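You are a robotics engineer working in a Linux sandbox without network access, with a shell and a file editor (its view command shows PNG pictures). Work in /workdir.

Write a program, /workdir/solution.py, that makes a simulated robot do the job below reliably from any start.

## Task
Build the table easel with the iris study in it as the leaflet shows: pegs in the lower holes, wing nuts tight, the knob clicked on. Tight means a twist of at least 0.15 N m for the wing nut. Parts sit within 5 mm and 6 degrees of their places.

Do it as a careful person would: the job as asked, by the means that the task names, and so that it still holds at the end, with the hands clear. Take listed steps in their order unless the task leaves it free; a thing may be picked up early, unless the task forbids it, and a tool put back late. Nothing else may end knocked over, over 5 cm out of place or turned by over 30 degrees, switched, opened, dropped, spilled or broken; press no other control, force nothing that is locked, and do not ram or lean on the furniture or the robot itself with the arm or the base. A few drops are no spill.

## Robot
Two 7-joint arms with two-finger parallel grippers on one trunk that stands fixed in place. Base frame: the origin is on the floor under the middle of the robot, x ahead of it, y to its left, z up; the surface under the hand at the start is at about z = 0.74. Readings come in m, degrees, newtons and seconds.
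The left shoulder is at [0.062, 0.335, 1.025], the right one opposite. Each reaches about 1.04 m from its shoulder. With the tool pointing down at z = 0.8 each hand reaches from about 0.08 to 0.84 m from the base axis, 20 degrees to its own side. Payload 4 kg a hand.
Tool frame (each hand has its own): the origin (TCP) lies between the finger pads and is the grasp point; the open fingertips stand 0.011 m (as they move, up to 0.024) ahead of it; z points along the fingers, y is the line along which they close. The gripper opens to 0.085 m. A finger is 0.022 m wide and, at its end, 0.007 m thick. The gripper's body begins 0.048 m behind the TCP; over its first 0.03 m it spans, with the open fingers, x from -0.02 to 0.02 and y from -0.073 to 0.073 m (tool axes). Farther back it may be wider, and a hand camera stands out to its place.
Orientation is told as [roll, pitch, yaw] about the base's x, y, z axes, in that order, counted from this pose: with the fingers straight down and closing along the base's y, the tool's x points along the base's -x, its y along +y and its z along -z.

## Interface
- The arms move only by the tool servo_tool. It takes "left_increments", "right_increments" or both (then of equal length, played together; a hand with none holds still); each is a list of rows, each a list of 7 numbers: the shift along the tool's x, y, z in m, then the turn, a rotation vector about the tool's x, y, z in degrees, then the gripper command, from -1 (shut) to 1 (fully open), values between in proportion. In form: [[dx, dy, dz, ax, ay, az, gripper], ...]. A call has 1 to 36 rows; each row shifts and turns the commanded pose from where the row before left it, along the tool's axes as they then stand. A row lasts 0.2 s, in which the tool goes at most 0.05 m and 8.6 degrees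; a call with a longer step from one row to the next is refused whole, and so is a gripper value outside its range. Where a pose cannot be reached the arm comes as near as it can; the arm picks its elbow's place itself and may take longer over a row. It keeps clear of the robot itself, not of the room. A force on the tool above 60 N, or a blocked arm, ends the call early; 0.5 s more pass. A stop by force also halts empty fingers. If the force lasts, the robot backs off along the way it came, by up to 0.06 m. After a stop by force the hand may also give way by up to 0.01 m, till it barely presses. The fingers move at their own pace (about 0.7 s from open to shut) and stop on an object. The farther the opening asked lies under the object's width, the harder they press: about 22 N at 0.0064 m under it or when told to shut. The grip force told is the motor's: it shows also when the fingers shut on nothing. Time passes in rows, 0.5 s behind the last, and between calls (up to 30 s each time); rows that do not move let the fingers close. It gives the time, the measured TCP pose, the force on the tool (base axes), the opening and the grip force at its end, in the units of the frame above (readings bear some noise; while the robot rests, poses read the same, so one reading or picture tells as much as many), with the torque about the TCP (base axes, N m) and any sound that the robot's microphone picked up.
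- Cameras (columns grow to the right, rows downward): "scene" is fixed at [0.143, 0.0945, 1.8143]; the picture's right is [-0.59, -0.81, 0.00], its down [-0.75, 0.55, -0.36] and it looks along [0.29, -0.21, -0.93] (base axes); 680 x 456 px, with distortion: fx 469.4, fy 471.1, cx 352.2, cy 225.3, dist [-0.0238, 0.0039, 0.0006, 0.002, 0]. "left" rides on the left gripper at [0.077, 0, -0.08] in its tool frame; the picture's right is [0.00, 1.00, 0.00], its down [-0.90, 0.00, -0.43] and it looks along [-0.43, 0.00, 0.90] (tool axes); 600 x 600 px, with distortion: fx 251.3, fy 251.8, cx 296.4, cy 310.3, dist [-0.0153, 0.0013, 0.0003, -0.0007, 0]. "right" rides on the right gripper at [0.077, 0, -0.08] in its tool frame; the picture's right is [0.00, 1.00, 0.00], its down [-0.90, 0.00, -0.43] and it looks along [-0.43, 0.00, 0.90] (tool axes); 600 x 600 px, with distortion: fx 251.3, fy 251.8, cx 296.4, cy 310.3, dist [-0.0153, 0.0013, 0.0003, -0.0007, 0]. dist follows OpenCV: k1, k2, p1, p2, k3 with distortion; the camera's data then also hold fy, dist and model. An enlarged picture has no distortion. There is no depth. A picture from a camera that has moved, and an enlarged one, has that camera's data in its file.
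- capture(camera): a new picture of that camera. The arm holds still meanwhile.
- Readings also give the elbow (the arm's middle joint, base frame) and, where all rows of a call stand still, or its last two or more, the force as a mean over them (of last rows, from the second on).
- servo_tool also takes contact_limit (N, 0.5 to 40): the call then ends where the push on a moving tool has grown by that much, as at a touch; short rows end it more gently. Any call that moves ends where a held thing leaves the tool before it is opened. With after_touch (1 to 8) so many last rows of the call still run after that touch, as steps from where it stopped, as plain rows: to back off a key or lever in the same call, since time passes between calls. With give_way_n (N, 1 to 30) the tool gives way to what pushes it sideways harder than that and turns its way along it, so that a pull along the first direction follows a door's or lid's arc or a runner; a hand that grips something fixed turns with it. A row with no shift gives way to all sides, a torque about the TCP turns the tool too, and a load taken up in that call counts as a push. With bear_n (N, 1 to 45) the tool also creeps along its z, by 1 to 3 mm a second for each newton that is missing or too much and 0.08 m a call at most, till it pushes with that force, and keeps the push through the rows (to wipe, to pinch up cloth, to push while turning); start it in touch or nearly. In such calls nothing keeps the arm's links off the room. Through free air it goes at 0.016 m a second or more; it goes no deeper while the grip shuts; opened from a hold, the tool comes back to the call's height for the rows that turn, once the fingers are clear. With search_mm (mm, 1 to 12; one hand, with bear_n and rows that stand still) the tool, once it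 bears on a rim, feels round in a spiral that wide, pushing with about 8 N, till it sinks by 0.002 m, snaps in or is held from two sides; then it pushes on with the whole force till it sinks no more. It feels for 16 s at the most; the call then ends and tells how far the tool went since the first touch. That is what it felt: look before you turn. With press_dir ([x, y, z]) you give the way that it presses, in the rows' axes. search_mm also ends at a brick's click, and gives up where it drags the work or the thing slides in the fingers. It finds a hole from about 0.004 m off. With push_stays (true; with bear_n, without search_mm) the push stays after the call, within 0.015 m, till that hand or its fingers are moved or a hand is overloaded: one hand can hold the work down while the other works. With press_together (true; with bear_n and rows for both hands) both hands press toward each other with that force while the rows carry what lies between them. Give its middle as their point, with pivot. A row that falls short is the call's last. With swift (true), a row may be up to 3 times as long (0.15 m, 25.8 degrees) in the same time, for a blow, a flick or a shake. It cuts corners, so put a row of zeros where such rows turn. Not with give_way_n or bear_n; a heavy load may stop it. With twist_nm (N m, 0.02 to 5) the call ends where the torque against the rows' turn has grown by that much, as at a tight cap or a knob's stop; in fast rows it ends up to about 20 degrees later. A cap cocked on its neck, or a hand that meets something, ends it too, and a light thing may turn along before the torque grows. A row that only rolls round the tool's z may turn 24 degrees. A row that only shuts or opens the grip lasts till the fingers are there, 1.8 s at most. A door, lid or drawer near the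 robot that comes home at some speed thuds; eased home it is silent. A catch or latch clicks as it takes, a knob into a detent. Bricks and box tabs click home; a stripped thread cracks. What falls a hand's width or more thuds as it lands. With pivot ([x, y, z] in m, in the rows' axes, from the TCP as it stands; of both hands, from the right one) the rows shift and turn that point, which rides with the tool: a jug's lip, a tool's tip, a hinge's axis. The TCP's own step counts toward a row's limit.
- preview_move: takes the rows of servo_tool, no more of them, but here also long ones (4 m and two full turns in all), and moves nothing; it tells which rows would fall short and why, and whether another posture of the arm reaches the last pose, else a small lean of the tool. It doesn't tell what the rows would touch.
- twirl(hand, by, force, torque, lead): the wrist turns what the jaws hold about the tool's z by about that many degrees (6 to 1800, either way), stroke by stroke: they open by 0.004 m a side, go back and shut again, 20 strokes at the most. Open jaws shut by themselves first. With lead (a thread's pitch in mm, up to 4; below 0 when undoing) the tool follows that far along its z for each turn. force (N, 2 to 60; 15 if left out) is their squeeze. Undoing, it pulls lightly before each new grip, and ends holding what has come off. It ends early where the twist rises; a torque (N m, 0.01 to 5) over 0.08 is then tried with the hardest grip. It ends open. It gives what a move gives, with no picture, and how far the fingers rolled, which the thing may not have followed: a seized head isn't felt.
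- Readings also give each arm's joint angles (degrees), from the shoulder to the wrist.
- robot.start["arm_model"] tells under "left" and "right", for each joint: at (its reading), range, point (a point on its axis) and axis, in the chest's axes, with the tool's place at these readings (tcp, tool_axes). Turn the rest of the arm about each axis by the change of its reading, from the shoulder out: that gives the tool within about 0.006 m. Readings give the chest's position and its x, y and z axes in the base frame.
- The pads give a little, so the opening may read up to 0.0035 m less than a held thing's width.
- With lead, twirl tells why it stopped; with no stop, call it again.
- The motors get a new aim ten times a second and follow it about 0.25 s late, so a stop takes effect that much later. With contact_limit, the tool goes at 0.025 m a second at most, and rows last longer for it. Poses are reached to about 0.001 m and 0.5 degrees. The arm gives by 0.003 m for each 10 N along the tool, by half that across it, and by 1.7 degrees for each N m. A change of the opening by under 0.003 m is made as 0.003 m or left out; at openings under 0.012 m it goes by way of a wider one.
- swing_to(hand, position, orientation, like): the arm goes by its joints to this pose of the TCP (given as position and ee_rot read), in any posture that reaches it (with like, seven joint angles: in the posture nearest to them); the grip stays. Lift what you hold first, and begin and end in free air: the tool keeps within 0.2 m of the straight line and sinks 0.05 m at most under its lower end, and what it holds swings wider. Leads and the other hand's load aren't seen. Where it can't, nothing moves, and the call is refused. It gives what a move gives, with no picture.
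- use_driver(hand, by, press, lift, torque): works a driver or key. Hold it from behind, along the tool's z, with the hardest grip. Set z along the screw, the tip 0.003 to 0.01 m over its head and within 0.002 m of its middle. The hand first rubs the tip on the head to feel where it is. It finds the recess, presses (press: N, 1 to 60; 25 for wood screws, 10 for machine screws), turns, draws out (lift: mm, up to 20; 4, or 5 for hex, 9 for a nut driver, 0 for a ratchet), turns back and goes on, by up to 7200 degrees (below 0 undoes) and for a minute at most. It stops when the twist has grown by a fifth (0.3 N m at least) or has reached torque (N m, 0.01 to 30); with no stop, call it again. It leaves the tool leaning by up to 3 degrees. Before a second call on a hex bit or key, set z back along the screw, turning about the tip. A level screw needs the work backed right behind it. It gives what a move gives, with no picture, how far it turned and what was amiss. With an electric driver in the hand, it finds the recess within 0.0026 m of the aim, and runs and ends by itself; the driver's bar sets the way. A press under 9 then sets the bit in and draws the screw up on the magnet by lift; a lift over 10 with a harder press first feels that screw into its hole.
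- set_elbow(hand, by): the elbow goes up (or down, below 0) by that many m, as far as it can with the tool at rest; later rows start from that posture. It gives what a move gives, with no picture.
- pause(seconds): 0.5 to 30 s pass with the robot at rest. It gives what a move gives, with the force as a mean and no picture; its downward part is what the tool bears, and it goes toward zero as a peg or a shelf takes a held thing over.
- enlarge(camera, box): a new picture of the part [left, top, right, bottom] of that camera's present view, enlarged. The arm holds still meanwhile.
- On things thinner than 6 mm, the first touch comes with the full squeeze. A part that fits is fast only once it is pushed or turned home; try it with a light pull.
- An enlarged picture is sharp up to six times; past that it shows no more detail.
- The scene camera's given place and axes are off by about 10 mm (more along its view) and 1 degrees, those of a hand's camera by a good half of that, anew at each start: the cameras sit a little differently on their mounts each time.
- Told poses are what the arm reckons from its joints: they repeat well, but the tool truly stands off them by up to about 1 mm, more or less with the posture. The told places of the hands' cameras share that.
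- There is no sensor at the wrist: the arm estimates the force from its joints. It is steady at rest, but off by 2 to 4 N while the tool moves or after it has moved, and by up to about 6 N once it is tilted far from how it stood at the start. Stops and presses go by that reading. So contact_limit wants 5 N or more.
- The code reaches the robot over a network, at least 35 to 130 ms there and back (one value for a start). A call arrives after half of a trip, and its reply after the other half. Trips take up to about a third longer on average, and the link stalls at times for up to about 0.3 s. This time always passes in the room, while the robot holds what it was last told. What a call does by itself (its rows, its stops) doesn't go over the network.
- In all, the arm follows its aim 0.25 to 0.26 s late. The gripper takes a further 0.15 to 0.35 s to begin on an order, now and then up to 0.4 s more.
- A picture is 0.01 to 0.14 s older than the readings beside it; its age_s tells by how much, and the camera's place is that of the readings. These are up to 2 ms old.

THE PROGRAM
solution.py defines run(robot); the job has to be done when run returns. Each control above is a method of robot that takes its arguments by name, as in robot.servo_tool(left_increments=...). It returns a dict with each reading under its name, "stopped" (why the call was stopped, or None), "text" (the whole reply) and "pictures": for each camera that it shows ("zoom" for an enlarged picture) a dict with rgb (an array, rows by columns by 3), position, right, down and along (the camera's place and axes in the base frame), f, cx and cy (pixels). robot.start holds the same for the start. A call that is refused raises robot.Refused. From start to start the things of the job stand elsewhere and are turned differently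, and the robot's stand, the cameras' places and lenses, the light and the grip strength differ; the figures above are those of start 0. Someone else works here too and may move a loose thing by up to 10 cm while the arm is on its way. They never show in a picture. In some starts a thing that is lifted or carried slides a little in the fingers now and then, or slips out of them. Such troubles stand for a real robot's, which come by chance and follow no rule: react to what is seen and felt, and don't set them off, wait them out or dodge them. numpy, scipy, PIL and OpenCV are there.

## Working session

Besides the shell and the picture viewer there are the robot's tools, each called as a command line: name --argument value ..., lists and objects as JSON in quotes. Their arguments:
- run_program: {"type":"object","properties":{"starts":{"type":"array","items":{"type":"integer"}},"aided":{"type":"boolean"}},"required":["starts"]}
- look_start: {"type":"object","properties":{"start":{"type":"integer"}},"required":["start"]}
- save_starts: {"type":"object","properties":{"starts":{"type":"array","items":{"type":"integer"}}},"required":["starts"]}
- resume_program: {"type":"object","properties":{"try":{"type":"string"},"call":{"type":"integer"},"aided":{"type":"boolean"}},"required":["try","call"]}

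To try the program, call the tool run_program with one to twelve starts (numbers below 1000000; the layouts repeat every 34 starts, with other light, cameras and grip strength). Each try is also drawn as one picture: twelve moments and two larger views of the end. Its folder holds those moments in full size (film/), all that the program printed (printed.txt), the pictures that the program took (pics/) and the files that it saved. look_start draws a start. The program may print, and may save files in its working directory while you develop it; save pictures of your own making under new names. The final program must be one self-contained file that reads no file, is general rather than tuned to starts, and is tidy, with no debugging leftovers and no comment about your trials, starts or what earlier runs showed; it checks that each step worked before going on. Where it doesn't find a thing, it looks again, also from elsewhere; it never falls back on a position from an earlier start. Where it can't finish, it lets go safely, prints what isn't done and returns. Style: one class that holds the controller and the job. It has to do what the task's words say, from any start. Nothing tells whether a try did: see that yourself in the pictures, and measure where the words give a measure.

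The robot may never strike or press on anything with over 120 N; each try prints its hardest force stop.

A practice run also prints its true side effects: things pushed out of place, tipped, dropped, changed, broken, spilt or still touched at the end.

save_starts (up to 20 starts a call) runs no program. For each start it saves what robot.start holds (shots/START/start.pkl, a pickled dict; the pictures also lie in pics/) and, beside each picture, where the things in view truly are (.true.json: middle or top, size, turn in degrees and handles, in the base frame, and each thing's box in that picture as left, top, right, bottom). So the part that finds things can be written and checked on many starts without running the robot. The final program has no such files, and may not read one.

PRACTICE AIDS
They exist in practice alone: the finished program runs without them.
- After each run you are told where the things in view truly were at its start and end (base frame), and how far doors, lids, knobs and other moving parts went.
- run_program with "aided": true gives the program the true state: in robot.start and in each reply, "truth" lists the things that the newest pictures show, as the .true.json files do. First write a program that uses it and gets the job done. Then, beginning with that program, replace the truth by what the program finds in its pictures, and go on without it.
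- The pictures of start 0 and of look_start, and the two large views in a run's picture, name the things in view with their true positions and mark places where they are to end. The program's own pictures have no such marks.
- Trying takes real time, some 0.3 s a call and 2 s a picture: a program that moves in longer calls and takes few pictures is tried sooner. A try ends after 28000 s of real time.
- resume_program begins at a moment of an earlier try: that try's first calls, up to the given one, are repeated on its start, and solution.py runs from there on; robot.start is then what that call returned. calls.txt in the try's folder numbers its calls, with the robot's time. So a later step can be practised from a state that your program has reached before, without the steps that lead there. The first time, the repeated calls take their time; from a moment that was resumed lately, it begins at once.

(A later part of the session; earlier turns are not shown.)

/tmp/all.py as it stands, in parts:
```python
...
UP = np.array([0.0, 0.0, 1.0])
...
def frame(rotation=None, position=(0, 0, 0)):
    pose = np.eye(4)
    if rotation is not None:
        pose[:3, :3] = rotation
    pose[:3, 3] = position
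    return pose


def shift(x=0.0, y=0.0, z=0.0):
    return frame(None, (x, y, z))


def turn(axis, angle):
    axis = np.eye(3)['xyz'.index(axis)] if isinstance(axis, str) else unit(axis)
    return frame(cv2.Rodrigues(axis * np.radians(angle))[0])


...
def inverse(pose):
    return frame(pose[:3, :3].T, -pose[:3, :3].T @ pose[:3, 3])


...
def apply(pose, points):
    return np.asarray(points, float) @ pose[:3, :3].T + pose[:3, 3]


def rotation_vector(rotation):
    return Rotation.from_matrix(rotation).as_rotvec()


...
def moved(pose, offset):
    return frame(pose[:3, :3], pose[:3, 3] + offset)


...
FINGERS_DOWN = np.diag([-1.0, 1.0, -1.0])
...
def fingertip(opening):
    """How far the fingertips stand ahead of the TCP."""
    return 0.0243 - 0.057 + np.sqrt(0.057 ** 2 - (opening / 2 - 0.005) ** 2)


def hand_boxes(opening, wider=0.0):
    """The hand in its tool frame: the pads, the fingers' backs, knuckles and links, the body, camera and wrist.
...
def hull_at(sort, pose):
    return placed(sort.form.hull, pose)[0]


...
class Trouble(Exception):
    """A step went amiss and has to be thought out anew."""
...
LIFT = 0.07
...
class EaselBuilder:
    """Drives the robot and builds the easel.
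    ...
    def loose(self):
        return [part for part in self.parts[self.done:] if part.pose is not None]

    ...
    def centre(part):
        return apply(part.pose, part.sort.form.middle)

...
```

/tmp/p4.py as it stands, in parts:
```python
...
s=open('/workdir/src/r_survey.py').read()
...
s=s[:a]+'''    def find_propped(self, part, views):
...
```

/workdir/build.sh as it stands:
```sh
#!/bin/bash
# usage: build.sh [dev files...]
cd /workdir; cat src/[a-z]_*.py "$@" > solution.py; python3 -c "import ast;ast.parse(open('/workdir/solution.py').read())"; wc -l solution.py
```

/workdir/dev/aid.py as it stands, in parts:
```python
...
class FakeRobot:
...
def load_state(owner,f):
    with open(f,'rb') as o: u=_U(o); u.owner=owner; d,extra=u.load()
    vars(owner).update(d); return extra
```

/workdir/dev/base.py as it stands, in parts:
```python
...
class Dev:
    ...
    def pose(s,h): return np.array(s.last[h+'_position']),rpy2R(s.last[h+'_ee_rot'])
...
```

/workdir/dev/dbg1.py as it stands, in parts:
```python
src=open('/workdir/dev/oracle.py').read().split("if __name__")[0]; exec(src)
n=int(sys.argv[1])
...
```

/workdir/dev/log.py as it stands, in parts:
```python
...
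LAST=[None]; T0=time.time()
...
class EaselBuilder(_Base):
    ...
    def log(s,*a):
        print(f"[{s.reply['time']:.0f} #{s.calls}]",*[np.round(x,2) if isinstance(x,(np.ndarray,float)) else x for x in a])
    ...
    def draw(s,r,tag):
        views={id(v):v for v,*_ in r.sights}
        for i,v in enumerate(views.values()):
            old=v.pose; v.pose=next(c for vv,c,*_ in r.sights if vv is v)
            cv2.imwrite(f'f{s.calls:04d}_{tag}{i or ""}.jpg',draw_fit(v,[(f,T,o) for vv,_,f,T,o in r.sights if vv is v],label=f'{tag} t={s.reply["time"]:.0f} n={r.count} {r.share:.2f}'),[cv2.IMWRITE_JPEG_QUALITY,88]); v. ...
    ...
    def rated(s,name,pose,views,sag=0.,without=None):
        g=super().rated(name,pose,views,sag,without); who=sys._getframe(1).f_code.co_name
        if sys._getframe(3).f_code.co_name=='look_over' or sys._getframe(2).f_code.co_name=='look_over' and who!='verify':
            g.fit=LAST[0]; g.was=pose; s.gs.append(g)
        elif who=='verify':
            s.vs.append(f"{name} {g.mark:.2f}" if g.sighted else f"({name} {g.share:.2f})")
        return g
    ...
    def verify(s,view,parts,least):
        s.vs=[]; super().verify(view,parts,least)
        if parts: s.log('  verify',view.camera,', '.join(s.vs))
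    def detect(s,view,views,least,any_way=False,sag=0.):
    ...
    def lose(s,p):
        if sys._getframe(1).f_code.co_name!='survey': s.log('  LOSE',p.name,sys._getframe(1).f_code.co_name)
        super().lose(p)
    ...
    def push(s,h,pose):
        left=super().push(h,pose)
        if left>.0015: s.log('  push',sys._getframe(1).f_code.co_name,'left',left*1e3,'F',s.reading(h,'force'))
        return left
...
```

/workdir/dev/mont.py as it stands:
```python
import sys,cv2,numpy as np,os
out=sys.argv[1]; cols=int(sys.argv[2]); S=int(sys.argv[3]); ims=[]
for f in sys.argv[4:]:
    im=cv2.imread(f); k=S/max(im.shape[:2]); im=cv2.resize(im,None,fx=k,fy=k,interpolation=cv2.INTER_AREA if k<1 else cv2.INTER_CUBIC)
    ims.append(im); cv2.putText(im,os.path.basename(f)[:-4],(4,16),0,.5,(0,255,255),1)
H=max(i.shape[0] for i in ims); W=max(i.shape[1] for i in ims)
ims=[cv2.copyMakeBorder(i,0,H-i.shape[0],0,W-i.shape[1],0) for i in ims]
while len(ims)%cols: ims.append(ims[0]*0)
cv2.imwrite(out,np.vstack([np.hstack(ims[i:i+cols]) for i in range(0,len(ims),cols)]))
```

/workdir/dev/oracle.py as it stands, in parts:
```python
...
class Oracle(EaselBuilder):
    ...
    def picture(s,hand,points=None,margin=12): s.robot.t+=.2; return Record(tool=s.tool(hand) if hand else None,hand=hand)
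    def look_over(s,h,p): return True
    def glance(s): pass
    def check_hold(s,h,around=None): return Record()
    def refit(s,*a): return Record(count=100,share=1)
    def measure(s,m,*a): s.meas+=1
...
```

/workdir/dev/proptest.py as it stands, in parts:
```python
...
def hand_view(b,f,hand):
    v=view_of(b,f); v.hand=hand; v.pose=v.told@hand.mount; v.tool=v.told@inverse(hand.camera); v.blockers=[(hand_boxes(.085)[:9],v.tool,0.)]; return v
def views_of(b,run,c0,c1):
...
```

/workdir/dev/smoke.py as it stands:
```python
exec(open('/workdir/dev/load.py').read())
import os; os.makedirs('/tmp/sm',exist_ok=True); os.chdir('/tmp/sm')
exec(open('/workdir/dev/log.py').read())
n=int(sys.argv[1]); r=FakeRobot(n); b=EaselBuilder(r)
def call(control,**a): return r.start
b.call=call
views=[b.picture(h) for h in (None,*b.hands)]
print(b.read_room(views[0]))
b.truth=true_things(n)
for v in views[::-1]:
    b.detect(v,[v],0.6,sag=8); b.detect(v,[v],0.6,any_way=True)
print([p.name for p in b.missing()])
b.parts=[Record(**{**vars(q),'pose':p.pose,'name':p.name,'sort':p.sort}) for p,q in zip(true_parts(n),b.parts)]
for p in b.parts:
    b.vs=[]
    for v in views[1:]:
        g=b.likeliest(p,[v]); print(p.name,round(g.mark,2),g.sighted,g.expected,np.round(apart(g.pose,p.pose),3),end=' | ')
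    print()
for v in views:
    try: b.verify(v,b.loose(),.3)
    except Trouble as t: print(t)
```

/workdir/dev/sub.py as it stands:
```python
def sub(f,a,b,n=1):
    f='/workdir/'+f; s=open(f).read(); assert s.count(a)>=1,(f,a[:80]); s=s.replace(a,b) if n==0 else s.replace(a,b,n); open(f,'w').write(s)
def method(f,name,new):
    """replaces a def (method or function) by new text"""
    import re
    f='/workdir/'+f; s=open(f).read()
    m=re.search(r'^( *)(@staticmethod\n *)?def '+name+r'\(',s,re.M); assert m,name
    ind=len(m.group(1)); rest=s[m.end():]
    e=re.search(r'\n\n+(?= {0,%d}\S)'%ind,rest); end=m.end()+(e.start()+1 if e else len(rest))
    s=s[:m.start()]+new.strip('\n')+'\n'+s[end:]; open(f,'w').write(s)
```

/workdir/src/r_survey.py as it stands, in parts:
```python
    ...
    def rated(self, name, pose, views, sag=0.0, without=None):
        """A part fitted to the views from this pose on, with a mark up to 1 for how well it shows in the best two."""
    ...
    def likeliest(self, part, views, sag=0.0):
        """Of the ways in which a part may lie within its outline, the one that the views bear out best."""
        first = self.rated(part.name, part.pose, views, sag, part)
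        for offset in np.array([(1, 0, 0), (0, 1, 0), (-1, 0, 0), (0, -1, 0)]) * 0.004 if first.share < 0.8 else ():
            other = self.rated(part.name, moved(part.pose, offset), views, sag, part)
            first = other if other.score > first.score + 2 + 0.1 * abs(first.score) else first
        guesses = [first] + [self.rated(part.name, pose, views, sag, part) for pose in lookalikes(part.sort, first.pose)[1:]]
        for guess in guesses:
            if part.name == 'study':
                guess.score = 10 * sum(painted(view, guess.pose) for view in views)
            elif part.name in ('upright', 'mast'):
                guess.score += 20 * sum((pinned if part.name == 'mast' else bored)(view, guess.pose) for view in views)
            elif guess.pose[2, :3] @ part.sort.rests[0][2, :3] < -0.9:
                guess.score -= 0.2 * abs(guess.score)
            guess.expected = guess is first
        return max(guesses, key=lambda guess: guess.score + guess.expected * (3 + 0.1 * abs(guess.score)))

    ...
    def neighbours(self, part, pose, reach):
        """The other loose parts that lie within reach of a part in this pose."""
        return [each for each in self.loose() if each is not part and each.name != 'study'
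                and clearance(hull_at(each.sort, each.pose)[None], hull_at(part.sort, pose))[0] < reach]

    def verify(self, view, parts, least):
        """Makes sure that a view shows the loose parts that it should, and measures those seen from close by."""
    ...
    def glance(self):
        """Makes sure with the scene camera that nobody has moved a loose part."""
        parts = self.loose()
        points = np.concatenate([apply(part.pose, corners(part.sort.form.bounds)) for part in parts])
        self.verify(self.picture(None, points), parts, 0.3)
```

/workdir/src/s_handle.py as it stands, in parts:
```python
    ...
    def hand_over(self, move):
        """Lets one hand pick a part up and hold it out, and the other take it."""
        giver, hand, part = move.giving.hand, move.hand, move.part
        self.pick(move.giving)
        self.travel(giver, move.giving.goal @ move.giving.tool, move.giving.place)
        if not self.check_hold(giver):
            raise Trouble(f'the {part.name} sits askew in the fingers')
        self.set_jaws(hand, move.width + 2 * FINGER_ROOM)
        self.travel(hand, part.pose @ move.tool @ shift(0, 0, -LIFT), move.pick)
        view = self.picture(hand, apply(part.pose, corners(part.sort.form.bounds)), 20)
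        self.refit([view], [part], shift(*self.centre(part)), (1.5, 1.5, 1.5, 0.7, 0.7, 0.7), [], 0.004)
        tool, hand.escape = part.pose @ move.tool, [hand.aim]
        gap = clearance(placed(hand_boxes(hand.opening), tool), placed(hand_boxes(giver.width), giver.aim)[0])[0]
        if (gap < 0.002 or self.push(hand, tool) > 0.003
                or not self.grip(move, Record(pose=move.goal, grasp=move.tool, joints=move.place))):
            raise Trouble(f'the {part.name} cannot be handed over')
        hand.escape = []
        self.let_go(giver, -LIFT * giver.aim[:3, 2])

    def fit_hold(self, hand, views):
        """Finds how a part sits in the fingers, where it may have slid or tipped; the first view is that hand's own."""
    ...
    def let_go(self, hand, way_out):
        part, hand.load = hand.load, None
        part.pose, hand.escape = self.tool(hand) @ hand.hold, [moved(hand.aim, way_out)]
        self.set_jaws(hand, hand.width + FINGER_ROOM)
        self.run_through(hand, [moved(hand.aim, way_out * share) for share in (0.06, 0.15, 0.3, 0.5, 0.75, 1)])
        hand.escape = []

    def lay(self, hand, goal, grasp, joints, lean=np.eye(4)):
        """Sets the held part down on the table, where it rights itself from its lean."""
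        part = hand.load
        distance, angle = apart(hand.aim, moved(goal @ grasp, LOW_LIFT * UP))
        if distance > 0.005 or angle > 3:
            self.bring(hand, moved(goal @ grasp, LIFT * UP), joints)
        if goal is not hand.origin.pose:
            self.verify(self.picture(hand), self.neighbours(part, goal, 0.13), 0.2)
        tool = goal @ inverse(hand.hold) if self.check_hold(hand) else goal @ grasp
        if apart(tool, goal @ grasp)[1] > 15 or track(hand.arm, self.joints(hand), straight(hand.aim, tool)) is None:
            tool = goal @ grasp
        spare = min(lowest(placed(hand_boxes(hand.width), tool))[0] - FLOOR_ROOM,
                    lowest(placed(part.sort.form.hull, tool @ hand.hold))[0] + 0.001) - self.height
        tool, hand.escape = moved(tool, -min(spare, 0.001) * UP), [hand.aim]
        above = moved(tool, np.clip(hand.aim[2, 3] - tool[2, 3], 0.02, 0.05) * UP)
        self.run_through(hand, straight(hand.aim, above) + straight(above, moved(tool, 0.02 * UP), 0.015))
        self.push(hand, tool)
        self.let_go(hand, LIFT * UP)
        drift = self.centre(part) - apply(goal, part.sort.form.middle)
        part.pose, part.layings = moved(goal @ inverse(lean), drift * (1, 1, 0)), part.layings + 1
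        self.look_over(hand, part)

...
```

```bash
cd /workdir; export OMP_NUM_THREADS=1; cat > /tmp/e3.py <<'EOF'
exec(open('/workdir/dev/sub.py').read())
sub('src/r_survey.py', "hull_at(part.sort, pose))[0] < reach]", "hull_at(part.sort, pose), reach)[0] < reach]")
sub('src/s_handle.py', '''        """Sets the held part down on the table, where it rights itself from its lean."""
        part = hand.load
''', '''        """Sets the held part down on a spot of the table that is still free, where it rights itself from its lean."""
        part = hand.load
        near = self.neighbours(part, goal, 0.13) if goal is not hand.origin.pose else []
''')
sub('src/s_handle.py', '''        if goal is not hand.origin.pose:
            self.verify(self.picture(hand), self.neighbours(part, goal, 0.13), 0.2)
''', '''        if near:
            self.verify(self.picture(hand), near, 0.2)
''')
sub('src/s_handle.py', '''        self.push(hand, tool)
        self.let_go(hand, LIFT * UP)
        drift''', '''        if self.push(hand, tool) > 0.008 and near:
            for each in near:
                self.lose(each)
            raise Trouble(f'something lies where the {part.name} was to be laid')
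        self.let_go(hand, LIFT * UP)
        drift''')
sub('dev/oracle.py', "    def glance(s): pass\n", "    def glance(s): pass\n    def verify(s,*a): pass\n")
sub('dev/log.py', """        elif who=='verify':
""", """        elif who=='<genexpr>' and sys._getframe(3).f_code.co_name=='verify':
            if g.mark>.4: s.log('  DOUBLE',name,g.mark,np.round(s.centre(g),3)); s.draw(LAST[0],'double_'+name)
        elif who=='verify':
""")
sub('dev/log.py', """        s.vs=[]; super().verify(view,parts,least)
        if parts: s.log('  verify',view.camera,', '.join(s.vs))""", """        s.vs=[]; t=time.process_time(); old=[s.centre(p) for p in parts]
        try: super().verify(view,parts,least)
        finally:
            if parts: s.log('  verify',view.camera,least,', '.join(s.vs),'cpu',time.process_time()-t,*(['moved',np.array([1e3*np.linalg.norm(s.centre(p)-o) for p,o in zip(parts,old) if p.pose is not None]).round(1)] if least==.2 else []))""")
EOF
python3 /tmp/e3.py; ./build.sh dev/aid.py dev/log.py; python3 dev/smoke.py 3 | tail -3; python3 dev/oracle.py 8 | uniq; ls runs/054_start95/state*.pkl | head -20 | tr '\n' ' '
```

```text
3437 solution.py
[0 #0]   LOSE study verify
[0 #0]   verify right 0.3 sole 0.18, peg 0.27, peg 0.12, rail 0.10, study 0.12, (trough 0.00), (knob 0.14) cpu 0.85
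the sole is not where it was
The easel is built.
== 8 site [0.56 0.07] -150 t=1091 calls=518 swings=29 short=0 cpu=48 foot>:l0.9 upright>:l3.4 clamp>:r1.3 sole>:l4.1 sole:l0.6 foot:l0.9 foot:r3.6* upright:l1.7 upright>:r3.9 upright:l3.2 peg:l4.2 peg:r4.6 trough:l0.6* rail>:r3.4 ledge>:r8.4 ledge:r4.1* rail:r1.2* nut>:r4.9 nut:l1.0* P6 P8 nut>:r6.7 nut>:r3.1 nut:r1.2* P6 P8 mast:l2.0 W0.93/0.29/0.9s study:l2.3 W0.88/0.39/0.4s clamp:l1.6* knob:l1.4 P8 P8
runs/054_start95/state113.pkl runs/054_start95/state161.pkl runs/054_start95/state175.pkl runs/054_start95/state19.pkl runs/054_start95/state21.pkl runs/054_start95/state210.pkl runs/054_start95/state232.pkl runs/054_start95/state258.pkl runs/054_start95/state274.pkl runs/054_start95/state298.pkl runs/054_start95/state324.pkl runs/054_start95/state352.pkl runs/054_start95/state380.pkl runs/054_start95/state395.pkl runs/054_start95/state428.pkl runs/054_start95/state44.pkl runs/054_start95/state456.pkl runs/054_start95/state471.pkl runs/054_start95/state483.pkl runs/054_start95/state537.pkl 
```

```bash
cd /workdir; ls runs/054_start95/state58.pkl; echo /workdir/runs/054_start95/state58.pkl > dev/resume.txt; sed -i 's/^STOP_AT=.*/STOP_AT=1/' dev/log.py; ./build.sh dev/aid.py dev/log.py
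```

```text
runs/054_start95/state58.pkl
3437 solution.py
```

resume_program --try "054_start95" --call 58

```text
start 95: the program ran to its end; ended at 238 s after 60 calls; force stops 0; side effects: none; picture: runs/055_start95/film.png
truly, at the start (base frame, m): weighted easel sole middle [0.636, -0.12, 0.754], turned -44.0 degrees; easel foot middle [0.545, 0.025, 0.766], turned -50.0 degrees; easel upright middle [0.485, 0.039, 0.749], turned -46.0 degrees; ledge peg middle [0.481, -0.076, 0.747], turned -66.0 degrees; easel foot middle [0.776, -0.2, 0.766], turned -42.0 degrees; easel upright middle [0.808, -0.234, 0.749], turned -45.0 degrees; ledge peg middle [0.573, -0.165, 0.747], turned -47.0 degrees; picture ledge middle [0.864, -0.286, 0.748], turned -147.0 degrees; top rail middle [0.785, -0.417, 0.746], turned 132.0 degrees; easel mast middle [0.485, 0.088, 0.752], turned -136.0 degrees; iris study middle [0.642, -0.009, 0.819], turned -51.0 degrees; picture clamp middle [0.679, -0.33, 0.749], turned 39.0 degrees; brush trough middle [0.498, 0.179, 0.748], turned -129.0 degrees; wing nut middle [0.539, -0.217, 0.746], turned 160.0 degrees; wing nut middle [0.764, -0.121, 0.746], turned 145.0 degrees; mast knob middle [0.517, -0.163, 0.748], turned 149.0 degrees
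truly, at the end (base frame, m): weighted easel sole middle [0.635, -0.2, 0.754], turned -45.0 degrees; easel foot middle [0.545, 0.025, 0.766], turned -50.0 degrees; easel upright middle [0.485, 0.039, 0.749], turned -46.0 degrees; ledge peg middle [0.481, -0.076, 0.747], turned -66.0 degrees; easel foot middle [0.353, -0.029, 0.766], turned 40.0 degrees; easel upright middle [0.808, -0.234, 0.749], turned -45.0 degrees; ledge peg middle [0.521, -0.1, 0.747], turned -60.0 degrees; picture ledge middle [0.864, -0.286, 0.748], turned -147.0 degrees; top rail middle [0.785, -0.417, 0.746], turned 132.0 degrees; easel mast middle [0.485, 0.088, 0.752], turned -136.0 degrees; iris study middle [0.642, -0.009, 0.819], turned -51.0 degrees; picture clamp middle [0.679, -0.33, 0.749], turned 39.0 degrees; brush trough middle [0.498, 0.179, 0.748], turned -129.0 degrees; wing nut middle [0.461, -0.14, 0.749], turned -157.0 degrees; wing nut middle [0.764, -0.121, 0.746], turned 145.0 degrees; mast knob middle [0.517, -0.163, 0.748], turned 149.0 degrees
26.  39.  20.  95. -17.  49.  71.] off [ 0.  0.  0. -0. -0.  0.  0.] 
[179 #80]   look nut mark 0.93 True share 0.89 scores [52, -4] up [ 0.  1. -0.] moved [-0.01 -0.66] 0.22 true 
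[179 #80]   verify right 0.35  cpu 0.05
[179 #81]   verify scene 0.3 sole 0.71, foot 0.93, foot 0.84, upright 0.71, upright 0.79, peg 0.67, peg 0.59, trough 0.94, ledge 0.85, rail 0.88, (nut 0.00), nut 0.83, mast 0.89, study 0.86, (clamp 0.00), (knob 1.00) cpu 0.45
[183 #83]   push pick left 1.59 F [-1.1  0.2  2.1]
[191 #88]   verify right 0.2 (sole 1.00), foot 0.78, foot 0.85, upright 0.90, (peg 0.00), peg 0.80, (knob 0.00) cpu 0.36 moved [0.8 0.4 0.9 0.7 0.  0.6 0. ]
[191 #89]   hold True 235 0.76 slid [-0.34 -0.08  0.12] [-0.    0.5  -0.86] true 
[198 #94]   look nut mark 0.48 True share 0.46 scores [1, -20, -22, -14, -14, -3, -6, -3, -7, 5] up [-0. -0.  1.] moved [-0.   -0.02] 8.26 true 
[198 #94]   LOSE nut disbelieve
With 0 parts in place: the nut is not where it was.
[198 #95]   detect right 0.72 [] cpu 0.6
[204 #96]     swing 3 right [-10.  61. -16.  78. -29.  82. 142.] -> [-105.   13.  -80.   90.   13.   88.  115.] off [ 0. -1.  2.  0. -1. -0.  2.] 
[204 #97]   detect scene 0.72 [] cpu 0.8
[212 #102]   detect right 0.72 [] cpu 0.97
[212 #102]   detect right 0.66 [('nut', [0.46, -0.14, 0.749])] cpu 1.56
[212 #102] PLAN 0 sole right seat 0.4 w 50 (0.634,-0.119,0.765) tilt 15 dir 136 camup -0.3 | (0.633,-0.198,0.765) tilt 15 dir 135 camup -0.3 cpu 0.61
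[218 #104]   look sole mark 0.73 True share 0.93 scores [127, 53] up [-0.  0.  1.] moved [0.22 0.36] 0.28 true 
[218 #104]   verify right 0.35  cpu 0.01
[218 #105]   verify scene 0.3 sole 0.49, foot 0.82, foot 0.88, upright 0.66, (upright 0.00), peg 0.76, peg 0.61, trough 0.93, (ledge 0.00), (rail 1.00), nut 0.59, (nut 0.00), mast 0.87, study 0.84, (clamp 0.00), (knob 1.00) cpu 1.38
[227 #111]   verify right 0.2 (foot 0.60), (upright 0.00), (peg 0.00), (peg 0.00), (ledge 0.00), (rail 0.00), (nut 0.00), nut 0.85, (clamp 0.95), (knob 0.00) cpu 0.59 moved [0.  0.  0.  0.  0.  0.  0.  0.7 0.3 0. ]
[227 #112]   hold True 306 0.85 slid [-0.7  -0.42 -0.3 ] [-0.06 -0.05  0.03] true 
[230 #114]   push lay left 1.83 F [-1.   1.6 -3.4]
[234 #117]   look sole mark 0.7 True share 0.85 scores [106, 57] up [-0.  0.  1.] moved [-0.77 -0.53] 0.02 true 
[234 #117]   verify right 0.35  cpu 0.25
Not done: foot, foot, upright, upright, peg, peg, trough, ledge, rail, nut, nut, mast, study, clamp, knob.
[238 #118] END cpu 18.35 wall 237.09 MB 229
```

```bash
cd /workdir; head -22 runs/055_start95/printed.txt | cut -c1-260; ls runs/055_start95/*.jpg | tr '\n' ' '; python3 dev/mont.py /tmp/m.jpg 3 520 runs/055_start95/f*double* runs/055_start95/f0094_look_nut.jpg runs/055_start95/f0089_hold_nut.jpg
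```

```text
[133 #58] PLAN 0 nut right stage 5.59 w 34 (0.540,-0.210,0.766) tilt 30 dir -111 camup -0.5 | (0.344,-0.025,0.768) tilt 28 dir 130 camup 0.5 cpu 0.84
[136 #60]   look nut mark 0.97 True share 0.95 scores [53, -8] up [0. 1. 0.] moved [0.48 0.15] 1.03 true 
[136 #60]   verify right 0.35  cpu 0.06
[136 #61]   verify scene 0.3 (sole 0.00), foot 0.89, (foot 0.00), upright 0.79, upright 0.87, (peg 0.00), (peg 0.00), trough 0.85, ledge 0.91, rail 0.98, (nut 0.00), (nut 0.00), mast 0.90, (study 0.90), clamp 0.97, (knob 0.00) cpu 1.27
[150 #68]   LOSE foot verify
[150 #68]   verify right 0.2 (foot 0.80), foot 0.15, upright 0.68, (peg 0.00), (mast 1.00) cpu 0.38 moved [1.  0.8 0.  0.1]
With 0 parts in place: the foot is not where it was.
[154 #70]   hold True 210 0.77 slid [ 0.19 -0.17 -0.98] [ 0.14 -0.29  0.24] true 
[160 #75]   look nut mark 0.92 True share 0.87 scores [46, -10] up [ 0.  1. -0.] moved [-2.03  1.34] 0.09 true 
[160 #75]   verify right 0.35  cpu 0.05
[160 #76]   detect right 0.72 [] cpu 0.94
[168 #77]     swing 3 right [35. 53. 18. 72.  8. 76. 46.] -> [-105.   13.  -80.   90.   13.   88.  115.] off [ 1. -0.  2. -0. -1. -0.  1.] 
[168 #78]   detect scene 0.72 [('foot', [0.352, -0.029, 0.766])] cpu 1.6
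[168 #78] PLAN 0 nut right stage 3.54 w 34 (0.537,-0.212,0.764) tilt 0 dir -157 camup -0.0 | (0.464,-0.145,0.764) tilt 58 dir 130 camup 0.8 cpu 1.84
[179 #79]     swing 3 right [-105.   13.  -78.   90.   12.   88.  116.] -> [ 26.  39.  20.  95. -17.  49.  71.] off [ 0.  0.  0. -0. -0.  0.  0.] 
[179 #80]   look nut mark 0.93 True share 0.89 scores [52, -4] up [ 0.  1. -0.] moved [-0.01 -0.66] 0.22 true 
[179 #80]   verify right 0.35  cpu 0.05
[179 #81]   verify scene 0.3 sole 0.71, foot 0.93, foot 0.84, upright 0.71, upright 0.79, peg 0.67, peg 0.59, trough 0.94, ledge 0.85, rail 0.88, (nut 0.00), nut 0.83, mast 0.89, study 0.86, (clamp 0.00), (knob 1.00) cpu 0.45
[183 #83]   push pick left 1.59 F [-1.1  0.2  2.1]
[191 #88]   verify right 0.2 (sole 1.00), foot 0.78, foot 0.85, upright 0.90, (peg 0.00), peg 0.80, (knob 0.00) cpu 0.36 moved [0.8 0.4 0.9 0.7 0.  0.6 0. ]
[191 #89]   hold True 235 0.76 slid [-0.34 -0.08  0.12] [-0.    0.5  -0.86] true 
[198 #94]   look nut mark 0.48 True share 0.46 scores [1, -20, -22, -14, -14, -3, -6, -3, -7, 5] up [-0. -0.  1.] moved [-0.   -0.02] 8.26 true 
runs/055_start95/f0060_look_nut.jpg runs/055_start95/f0070_hold_nut.jpg runs/055_start95/f0075_look_nut.jpg runs/055_start95/f0080_look_nut.jpg runs/055_start95/f0089_hold_nut.jpg runs/055_start95/f0094_look_nut.jpg runs/055_start95/f0104_look_sole.jpg runs/055_start95/f0112_hold_sole.jpg runs/055_start95/f0117_look_sole.jpg [ WARN:0@0.010] global loadsave.cpp:275 findDecoder imread_('runs/055_start95/f*double*'): can't open/read file: check file path/integrity
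Traceback (most recent call last):
  File "/workdir/dev/mont.py", line 4, in <module>
    im=cv2.imread(f); k=S/max(im.shape[:2]); im=cv2.resize(im,None,fx=k,fy=k,interpolation=cv2.INTER_AREA if k<1 else cv2.INTER_CUBIC)
                              ^^^^^^^^
AttributeError: 'NoneType' object has no attribute 'shape'
```

View /tmp/m.jpg

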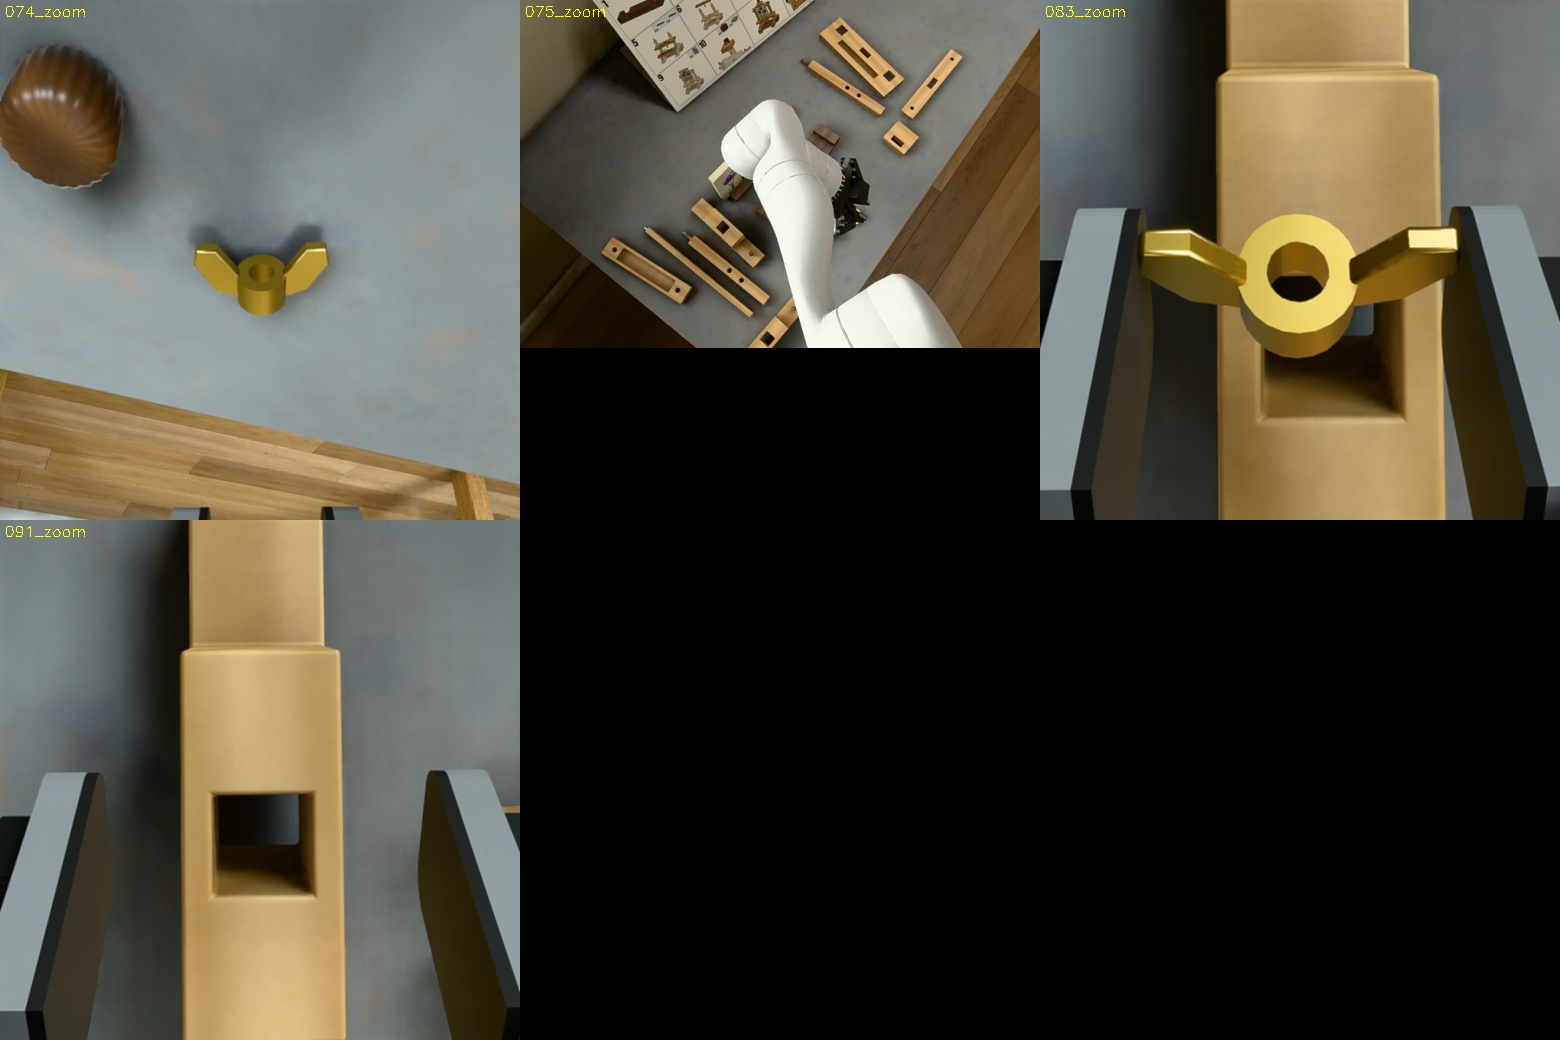

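```bash
cd /workdir; grep -h "look nut" runs/054*/printed.txt | grep "up \[ *-\?0\. *-\?0\. *1\." | awk '{print $6}' | sort -n | tr '\n' ' '; echo; grep -h -c "nut is not where" runs/054*/printed.txt | tr '\n' ' '; grep -n "def lookalikes" -A22 src/e_find.py; python3 dev/mont.py /tmp/m.jpg 3 450 runs/055_start95/f0094_look_nut.jpg runs/055_start95/f0089_hold_nut.jpg  runs/054_start91/f0438_look_nut.jpg
```

```text
0.22 0.51 0.55 0.55 0.57 0.58 0.6 0.61 0.63 0.63 0.64 0.64 0.65 0.66 0.67 0.69 0.69 0.71 0.72 0.73 0.73 0.73 0.74 0.74 0.74 0.75 0.76 0.76 0.78 0.78 0.79 0.79 0.79 0.79 0.79 0.79 0.79 0.8 0.8 0.8 0.8 0.8 0.81 0.81 0.81 0.81 0.81 0.82 0.82 0.83 0.84 0.84 0.84 0.84 0.84 0.84 0.84 0.85 0.85 0.85 0.86 0.87 0.9 
0 0 0 0 0 0 0 1 0 0 0 0 111:def lookalikes(sort, pose):
112-    """The pose of a lying part, and the others with much the same outline: rolled, turned over or end for end."""
113-    rests, poses = sorted(sort.rests, key=lambda rest: -rest[2, :3] @ pose[2, :3]), []
114-    for rest in rests:
115-        facing = rest[2, :3] @ rests[0][2, :3]
116-        others = [rest] * bool(facing > 0.75) if sort.small else [rest, flipped(sort, rest)] * bool(abs(facing) > 0.75)
117-        for each in (pose @ inverse(rests[0]) @ other for other in others):
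118-            if all(apart(each @ alike, known)[1] > 10 for known in poses for alike in sort.alike):
119-                poses.append(each)
120-    angles = [90] if sort is KINDS['upright'] else range(30, 180, 30) if sort is KINDS['nut'] and pose[2, 2] > 0.9 else []
121-    return poses + [each @ turn('z', angle) for each in poses for angle in angles]
122-
123-
124-def bored(view, pose):
125-    """Counts the holes that a view shows on an upright where this pose has them, less the places that belie it."""
126-    verdict, light = 0.0, np.where(silhouette(view, view.blockers), np.nan, cv2.blur(view.image[..., 0], (3, 3)))
127-    for angle in range(0, 360, 90):
128-        face = inverse(view.pose) @ pose @ turn('z', angle) @ shift(0, 0.009)
129-        line = look_up(view, light, apply(face, np.outer(np.arange(178) * MM, UP)))
130-        for middle in (58, 86) if -unit(face[:3, 3] + 0.07 * face[:3, 2]) @ face[:3, 1] > 0.45 else ():
131-            around = line[middle - 13:middle + 14]
132-            if np.isfinite(around).all():
133-                dark = around[8:-8].min() < 0.6 * min(np.median(around[:5]), np.median(around[-5:]))
```

View /tmp/m.jpg

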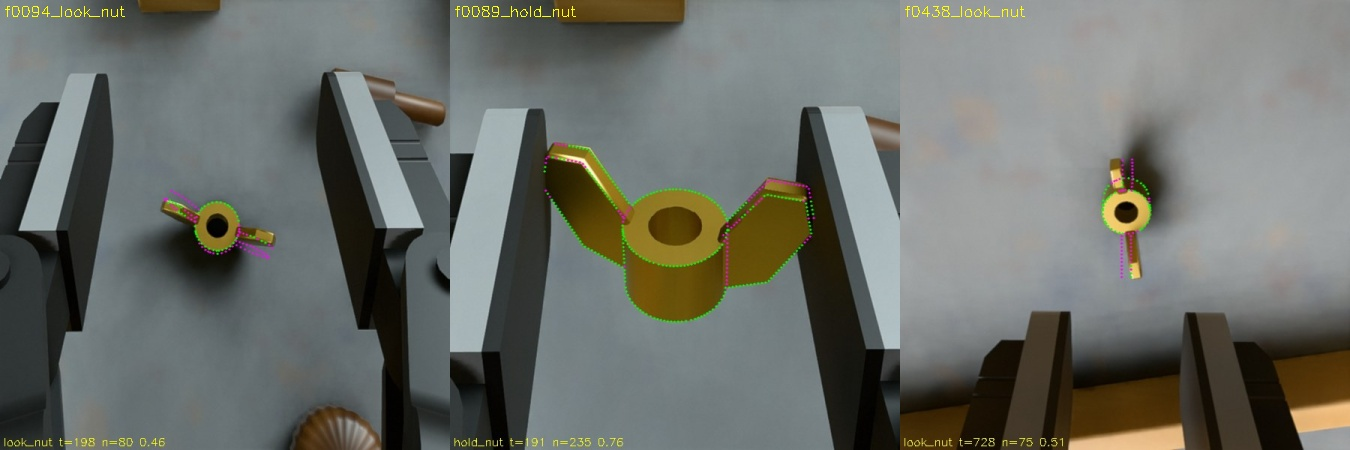

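```bash
cd /workdir; export OMP_NUM_THREADS=1; cat > /tmp/e4.py <<'EOF'
exec(open('/workdir/dev/sub.py').read())
sub('src/r_survey.py', '''        for offset in np.array([(1, 0, 0), (0, 1, 0), (-1, 0, 0), (0, -1, 0)]) * 0.004 if first.share < 0.8 else ():
            other = self.rated(part.name, moved(part.pose, offset), views, sag, part)
''', '''        starts = [moved(part.pose, offset) for offset in np.array([(1, 0, 0), (0, 1, 0), (-1, 0, 0), (0, -1, 0)]) * 0.004]
        starts += [first.pose @ turn('z', angle) for angle in (-10, 10, -20, 20) if part.name == 'nut' and part.pose[2, 2] > 0.9]
        for start in starts if first.share < 0.8 else ():
            other = self.rated(part.name, start, views, sag, part)
''')
EOF
python3 /tmp/e4.py; cat > dev/nuttest.py <<'EOF'
exec(open('/workdir/dev/proptest.py').read().split('CASES=')[0])
import re
for run in sys.argv[1:]:
    n=int(run.split('start')[1]); b=EaselBuilder(FakeRobot(n%34)); txt=open(f'runs/{run}/printed.txt').read(); res=[]
    for m in re.finditer(r'#(\d+)\] PLAN (\d+) nut (left|right) seat \S+ w 13 \(([^)]*)\)[^\n]*\n(?:[^\n]*(?:swing|OFF|PIN)[^\n]*\n)*\[\d+ #(\d+)\]   look nut mark (\S+)(?:[^\n]*\n){1,9}?\[\d+ #(\d+)\]   hold (\w+) \d+ (\S+)',txt):
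        c0,c1,c2=int(m[1]),int(m[5]),int(m[7])
        try: load_state(b,f'runs/{run}/state{c0}.pkl')
        except Exception: continue
        hand=b.hands[m[3]=='right']; p0=np.array([float(x) for x in m[4].split(',')])
        part=min((p for p in b.loose() if p.name=='nut'),key=lambda p:np.linalg.norm(b.centre(p)-p0))
        v=hand_view(b,views_of(b,run,c1,c1)[0][1],hand); g=b.likeliest(part,[v])
        v=hand_view(b,views_of(b,run,c2,c2)[0][1],hand); v.blockers=[(hand_boxes(.013)[:9],v.tool,0.)]
        hand.load,hand.width=part,.013; hand.hold=old=inverse(frame(FINGERS_DOWN,(0,0,.0027))@shift(0,0,-fingertip(.013)))
        R=[]; f=b.refit
        b.refit=lambda *a:(R.append(f(*a)),R[-1])[1]
        t=time.time(); ok=b.fit_hold(hand,[v]); del b.refit
        d=hand.hold@inverse(old)
        print(run[-2:],c1,'look',m[6],'->',round(g.mark,2),'| hold',m[8],m[9],'->',ok,round(R[-1].share,2),len(R),np.degrees(rotation_vector(d[:3,:3])).round(1),((apply(hand.hold,(0,0,0))-apply(old,(0,0,0)))*1e3).round(1),round(time.time()-t,1),flush=True)
EOF
(python3 dev/nuttest.py 054_start88 054_start89 054_start90 054_start91 054_start92  > /tmp/a.txt 2>&1 &  python3 dev/nuttest.py 054_start93 054_start94 054_start96 054_start97 054_start98 054_start99 > /tmp/b.txt 2>&1; wait); cat /tmp/a.txt /tmp/b.txt
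```

```text
88 367 look 0.86 -> 0.86 | hold True 0.75 -> True 0.73 1 [-0.1 -0.5  0.3] [ 0.5  0.1 -0. ] 0.2
89 332 look 0.81 -> 0.81 | hold True 0.7 -> True 0.67 1 [-0.  -0.3  0.1] [ 0.1 -0.1  0.6] 0.2
89 440 look 0.84 -> 0.84 | hold True 0.7 -> True 0.71 1 [ 0.2 -0.1  0. ] [ 1.4 -0.2 -0.3] 0.3
90 366 look 0.79 -> 0.79 | hold True 0.68 -> True 0.63 1 [-0.2 -1.2  0.4] [ 1.   0.4 -0.8] 0.3
90 502 look 0.78 -> 0.78 | hold True 0.78 -> True 0.74 1 [-0.2 -0.9  2.2] [-2.3  0.2 -0.5] 0.2
91 401 look 0.73 -> 0.73 | hold False 0.43 -> True 0.63 1 [ 0.  -1.1 11.3] [-0.8 -0.4  0.3] 0.2
91 438 look 0.55 -> 0.82 | hold False 0.36 -> True 0.56 1 [ -0.1  -0.5 -11.1] [-0.9 -0.2  0.1] 0.3
91 476 look 0.84 -> 0.82 | hold True 0.62 -> True 0.65 1 [-0.1 -0.7  0.3] [-0.2  0.3 -0.3] 0.3
91 578 look 0.75 -> 0.75 | hold True 0.64 -> True 0.64 1 [-0.1 -0.2 -0.5] [ 0.7 -0.3  0.7] 0.2
Traceback (most recent call last):
  File "/workdir/dev/nuttest.py", line 12, in <module>
    v=hand_view(b,views_of(b,run,c2,c2)[0][1],hand); v.blockers=[(hand_boxes(.013)[:9],v.tool,0.)]
                  ~~~~~~~~~~~~~~~~~~~~~^^^
IndexError: list index out of range
93 337 look 0.8 -> 0.8 | hold True 0.74 -> True 0.71 1 [ 0.4 -0.5  0.3] [-0.3 -0.6  0.5] 0.3
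93 461 look 0.73 -> 0.77 | hold True 0.69 -> True 0.68 1 [-0.2 -0.9 -1.2] [-2.9  0.4  0.8] 0.2
94 348 look 0.72 -> 0.71 | hold True 0.74 -> True 0.73 1 [-0.1 -0.8  0.6] [-0.   0.2  0.3] 0.2
94 472 look 0.79 -> 0.74 | hold True 0.74 -> True 0.73 1 [0.  0.1 0.7] [0.9 0.4 0.5] 0.2
96 375 look 0.84 -> 0.84 | hold True 0.68 -> True 0.71 1 [-0.2 -1.   0.4] [-1.1 -0.2  0.1] 0.3
96 503 look 0.65 -> 0.77 | hold False 0.42 -> True 0.72 1 [  0.1  -0.1 -10.7] [ 0.4 -0.   1.1] 0.2
96 546 look 0.8 -> 0.8 | hold True 0.75 -> True 0.71 1 [ 0.1 -0.3 -0.6] [-1.1 -0.1 -0.1] 0.2
97 333 look 0.73 -> 0.73 | hold True 0.68 -> True 0.67 1 [-0.4 -0.4 -0.5] [-0.   0.1  0.4] 0.3
97 438 look 0.74 -> 0.74 | hold True 0.74 -> True 0.71 1 [ 0.3 -0.8  0.8] [-0.2 -0.3 -0.1] 0.2
98 350 look 0.8 -> 0.8 | hold True 0.76 -> True 0.71 1 [ 0.1 -0.5 -0.4] [-0.4  0.1  0.4] 0.3
98 451 look 0.79 -> 0.79 | hold True 0.65 -> True 0.69 1 [ 0.2 -0.2 -0.6] [ 0.7 -0.3 -0.1] 0.2
99 510 look 0.79 -> 0.79 | hold True 0.7 -> True 0.71 1 [-0.2 -0.7  0.4] [-0.1 -0.4  0.7] 0.3
99 659 look 0.85 -> 0.85 | hold True 0.6 -> True 0.67 1 [ 0.3 -0.5  0.5] [-0.7 -0.4  0.7] 0.2
99 711 look 0.81 -> 0.81 | hold True 0.48 -> True 0.73 1 [-0.1 -0.8 -4.8] [-1.3 -0.5  0.6] 0.3
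Traceback (most recent call last):
  File "/workdir/dev/nuttest.py", line 11, in <module>
    v=hand_view(b,views_of(b,run,c1,c1)[0][1],hand); g=b.likeliest(part,[v])
                  ~~~~~~~~~~~~~~~~~~~~~^^^
IndexError: list index out of range
```

```bash
cd /workdir; export OMP_NUM_THREADS=1; sed -i 's/^STOP_AT=.*/STOP_AT=99/' dev/log.py; ./build.sh dev/aid.py dev/log.py; python3 dev/smoke.py 3 | tail -1; python3 dev/oracle.py 8 | uniq | cut -c1-120; rm -rf old/src056; cp -r src old/src056; df -h /workdir | tail -1
```

```text
3439 solution.py
the sole is not where it was
The easel is built.
== 8 site [0.56 0.07] -150 t=1091 calls=518 swings=29 short=0 cpu=43 foot>:l0.9 upright>:l3.4 clamp>:r1.3 sole>:l4.1 sol
/dev/vda        252G   26G   56G  32% /
```

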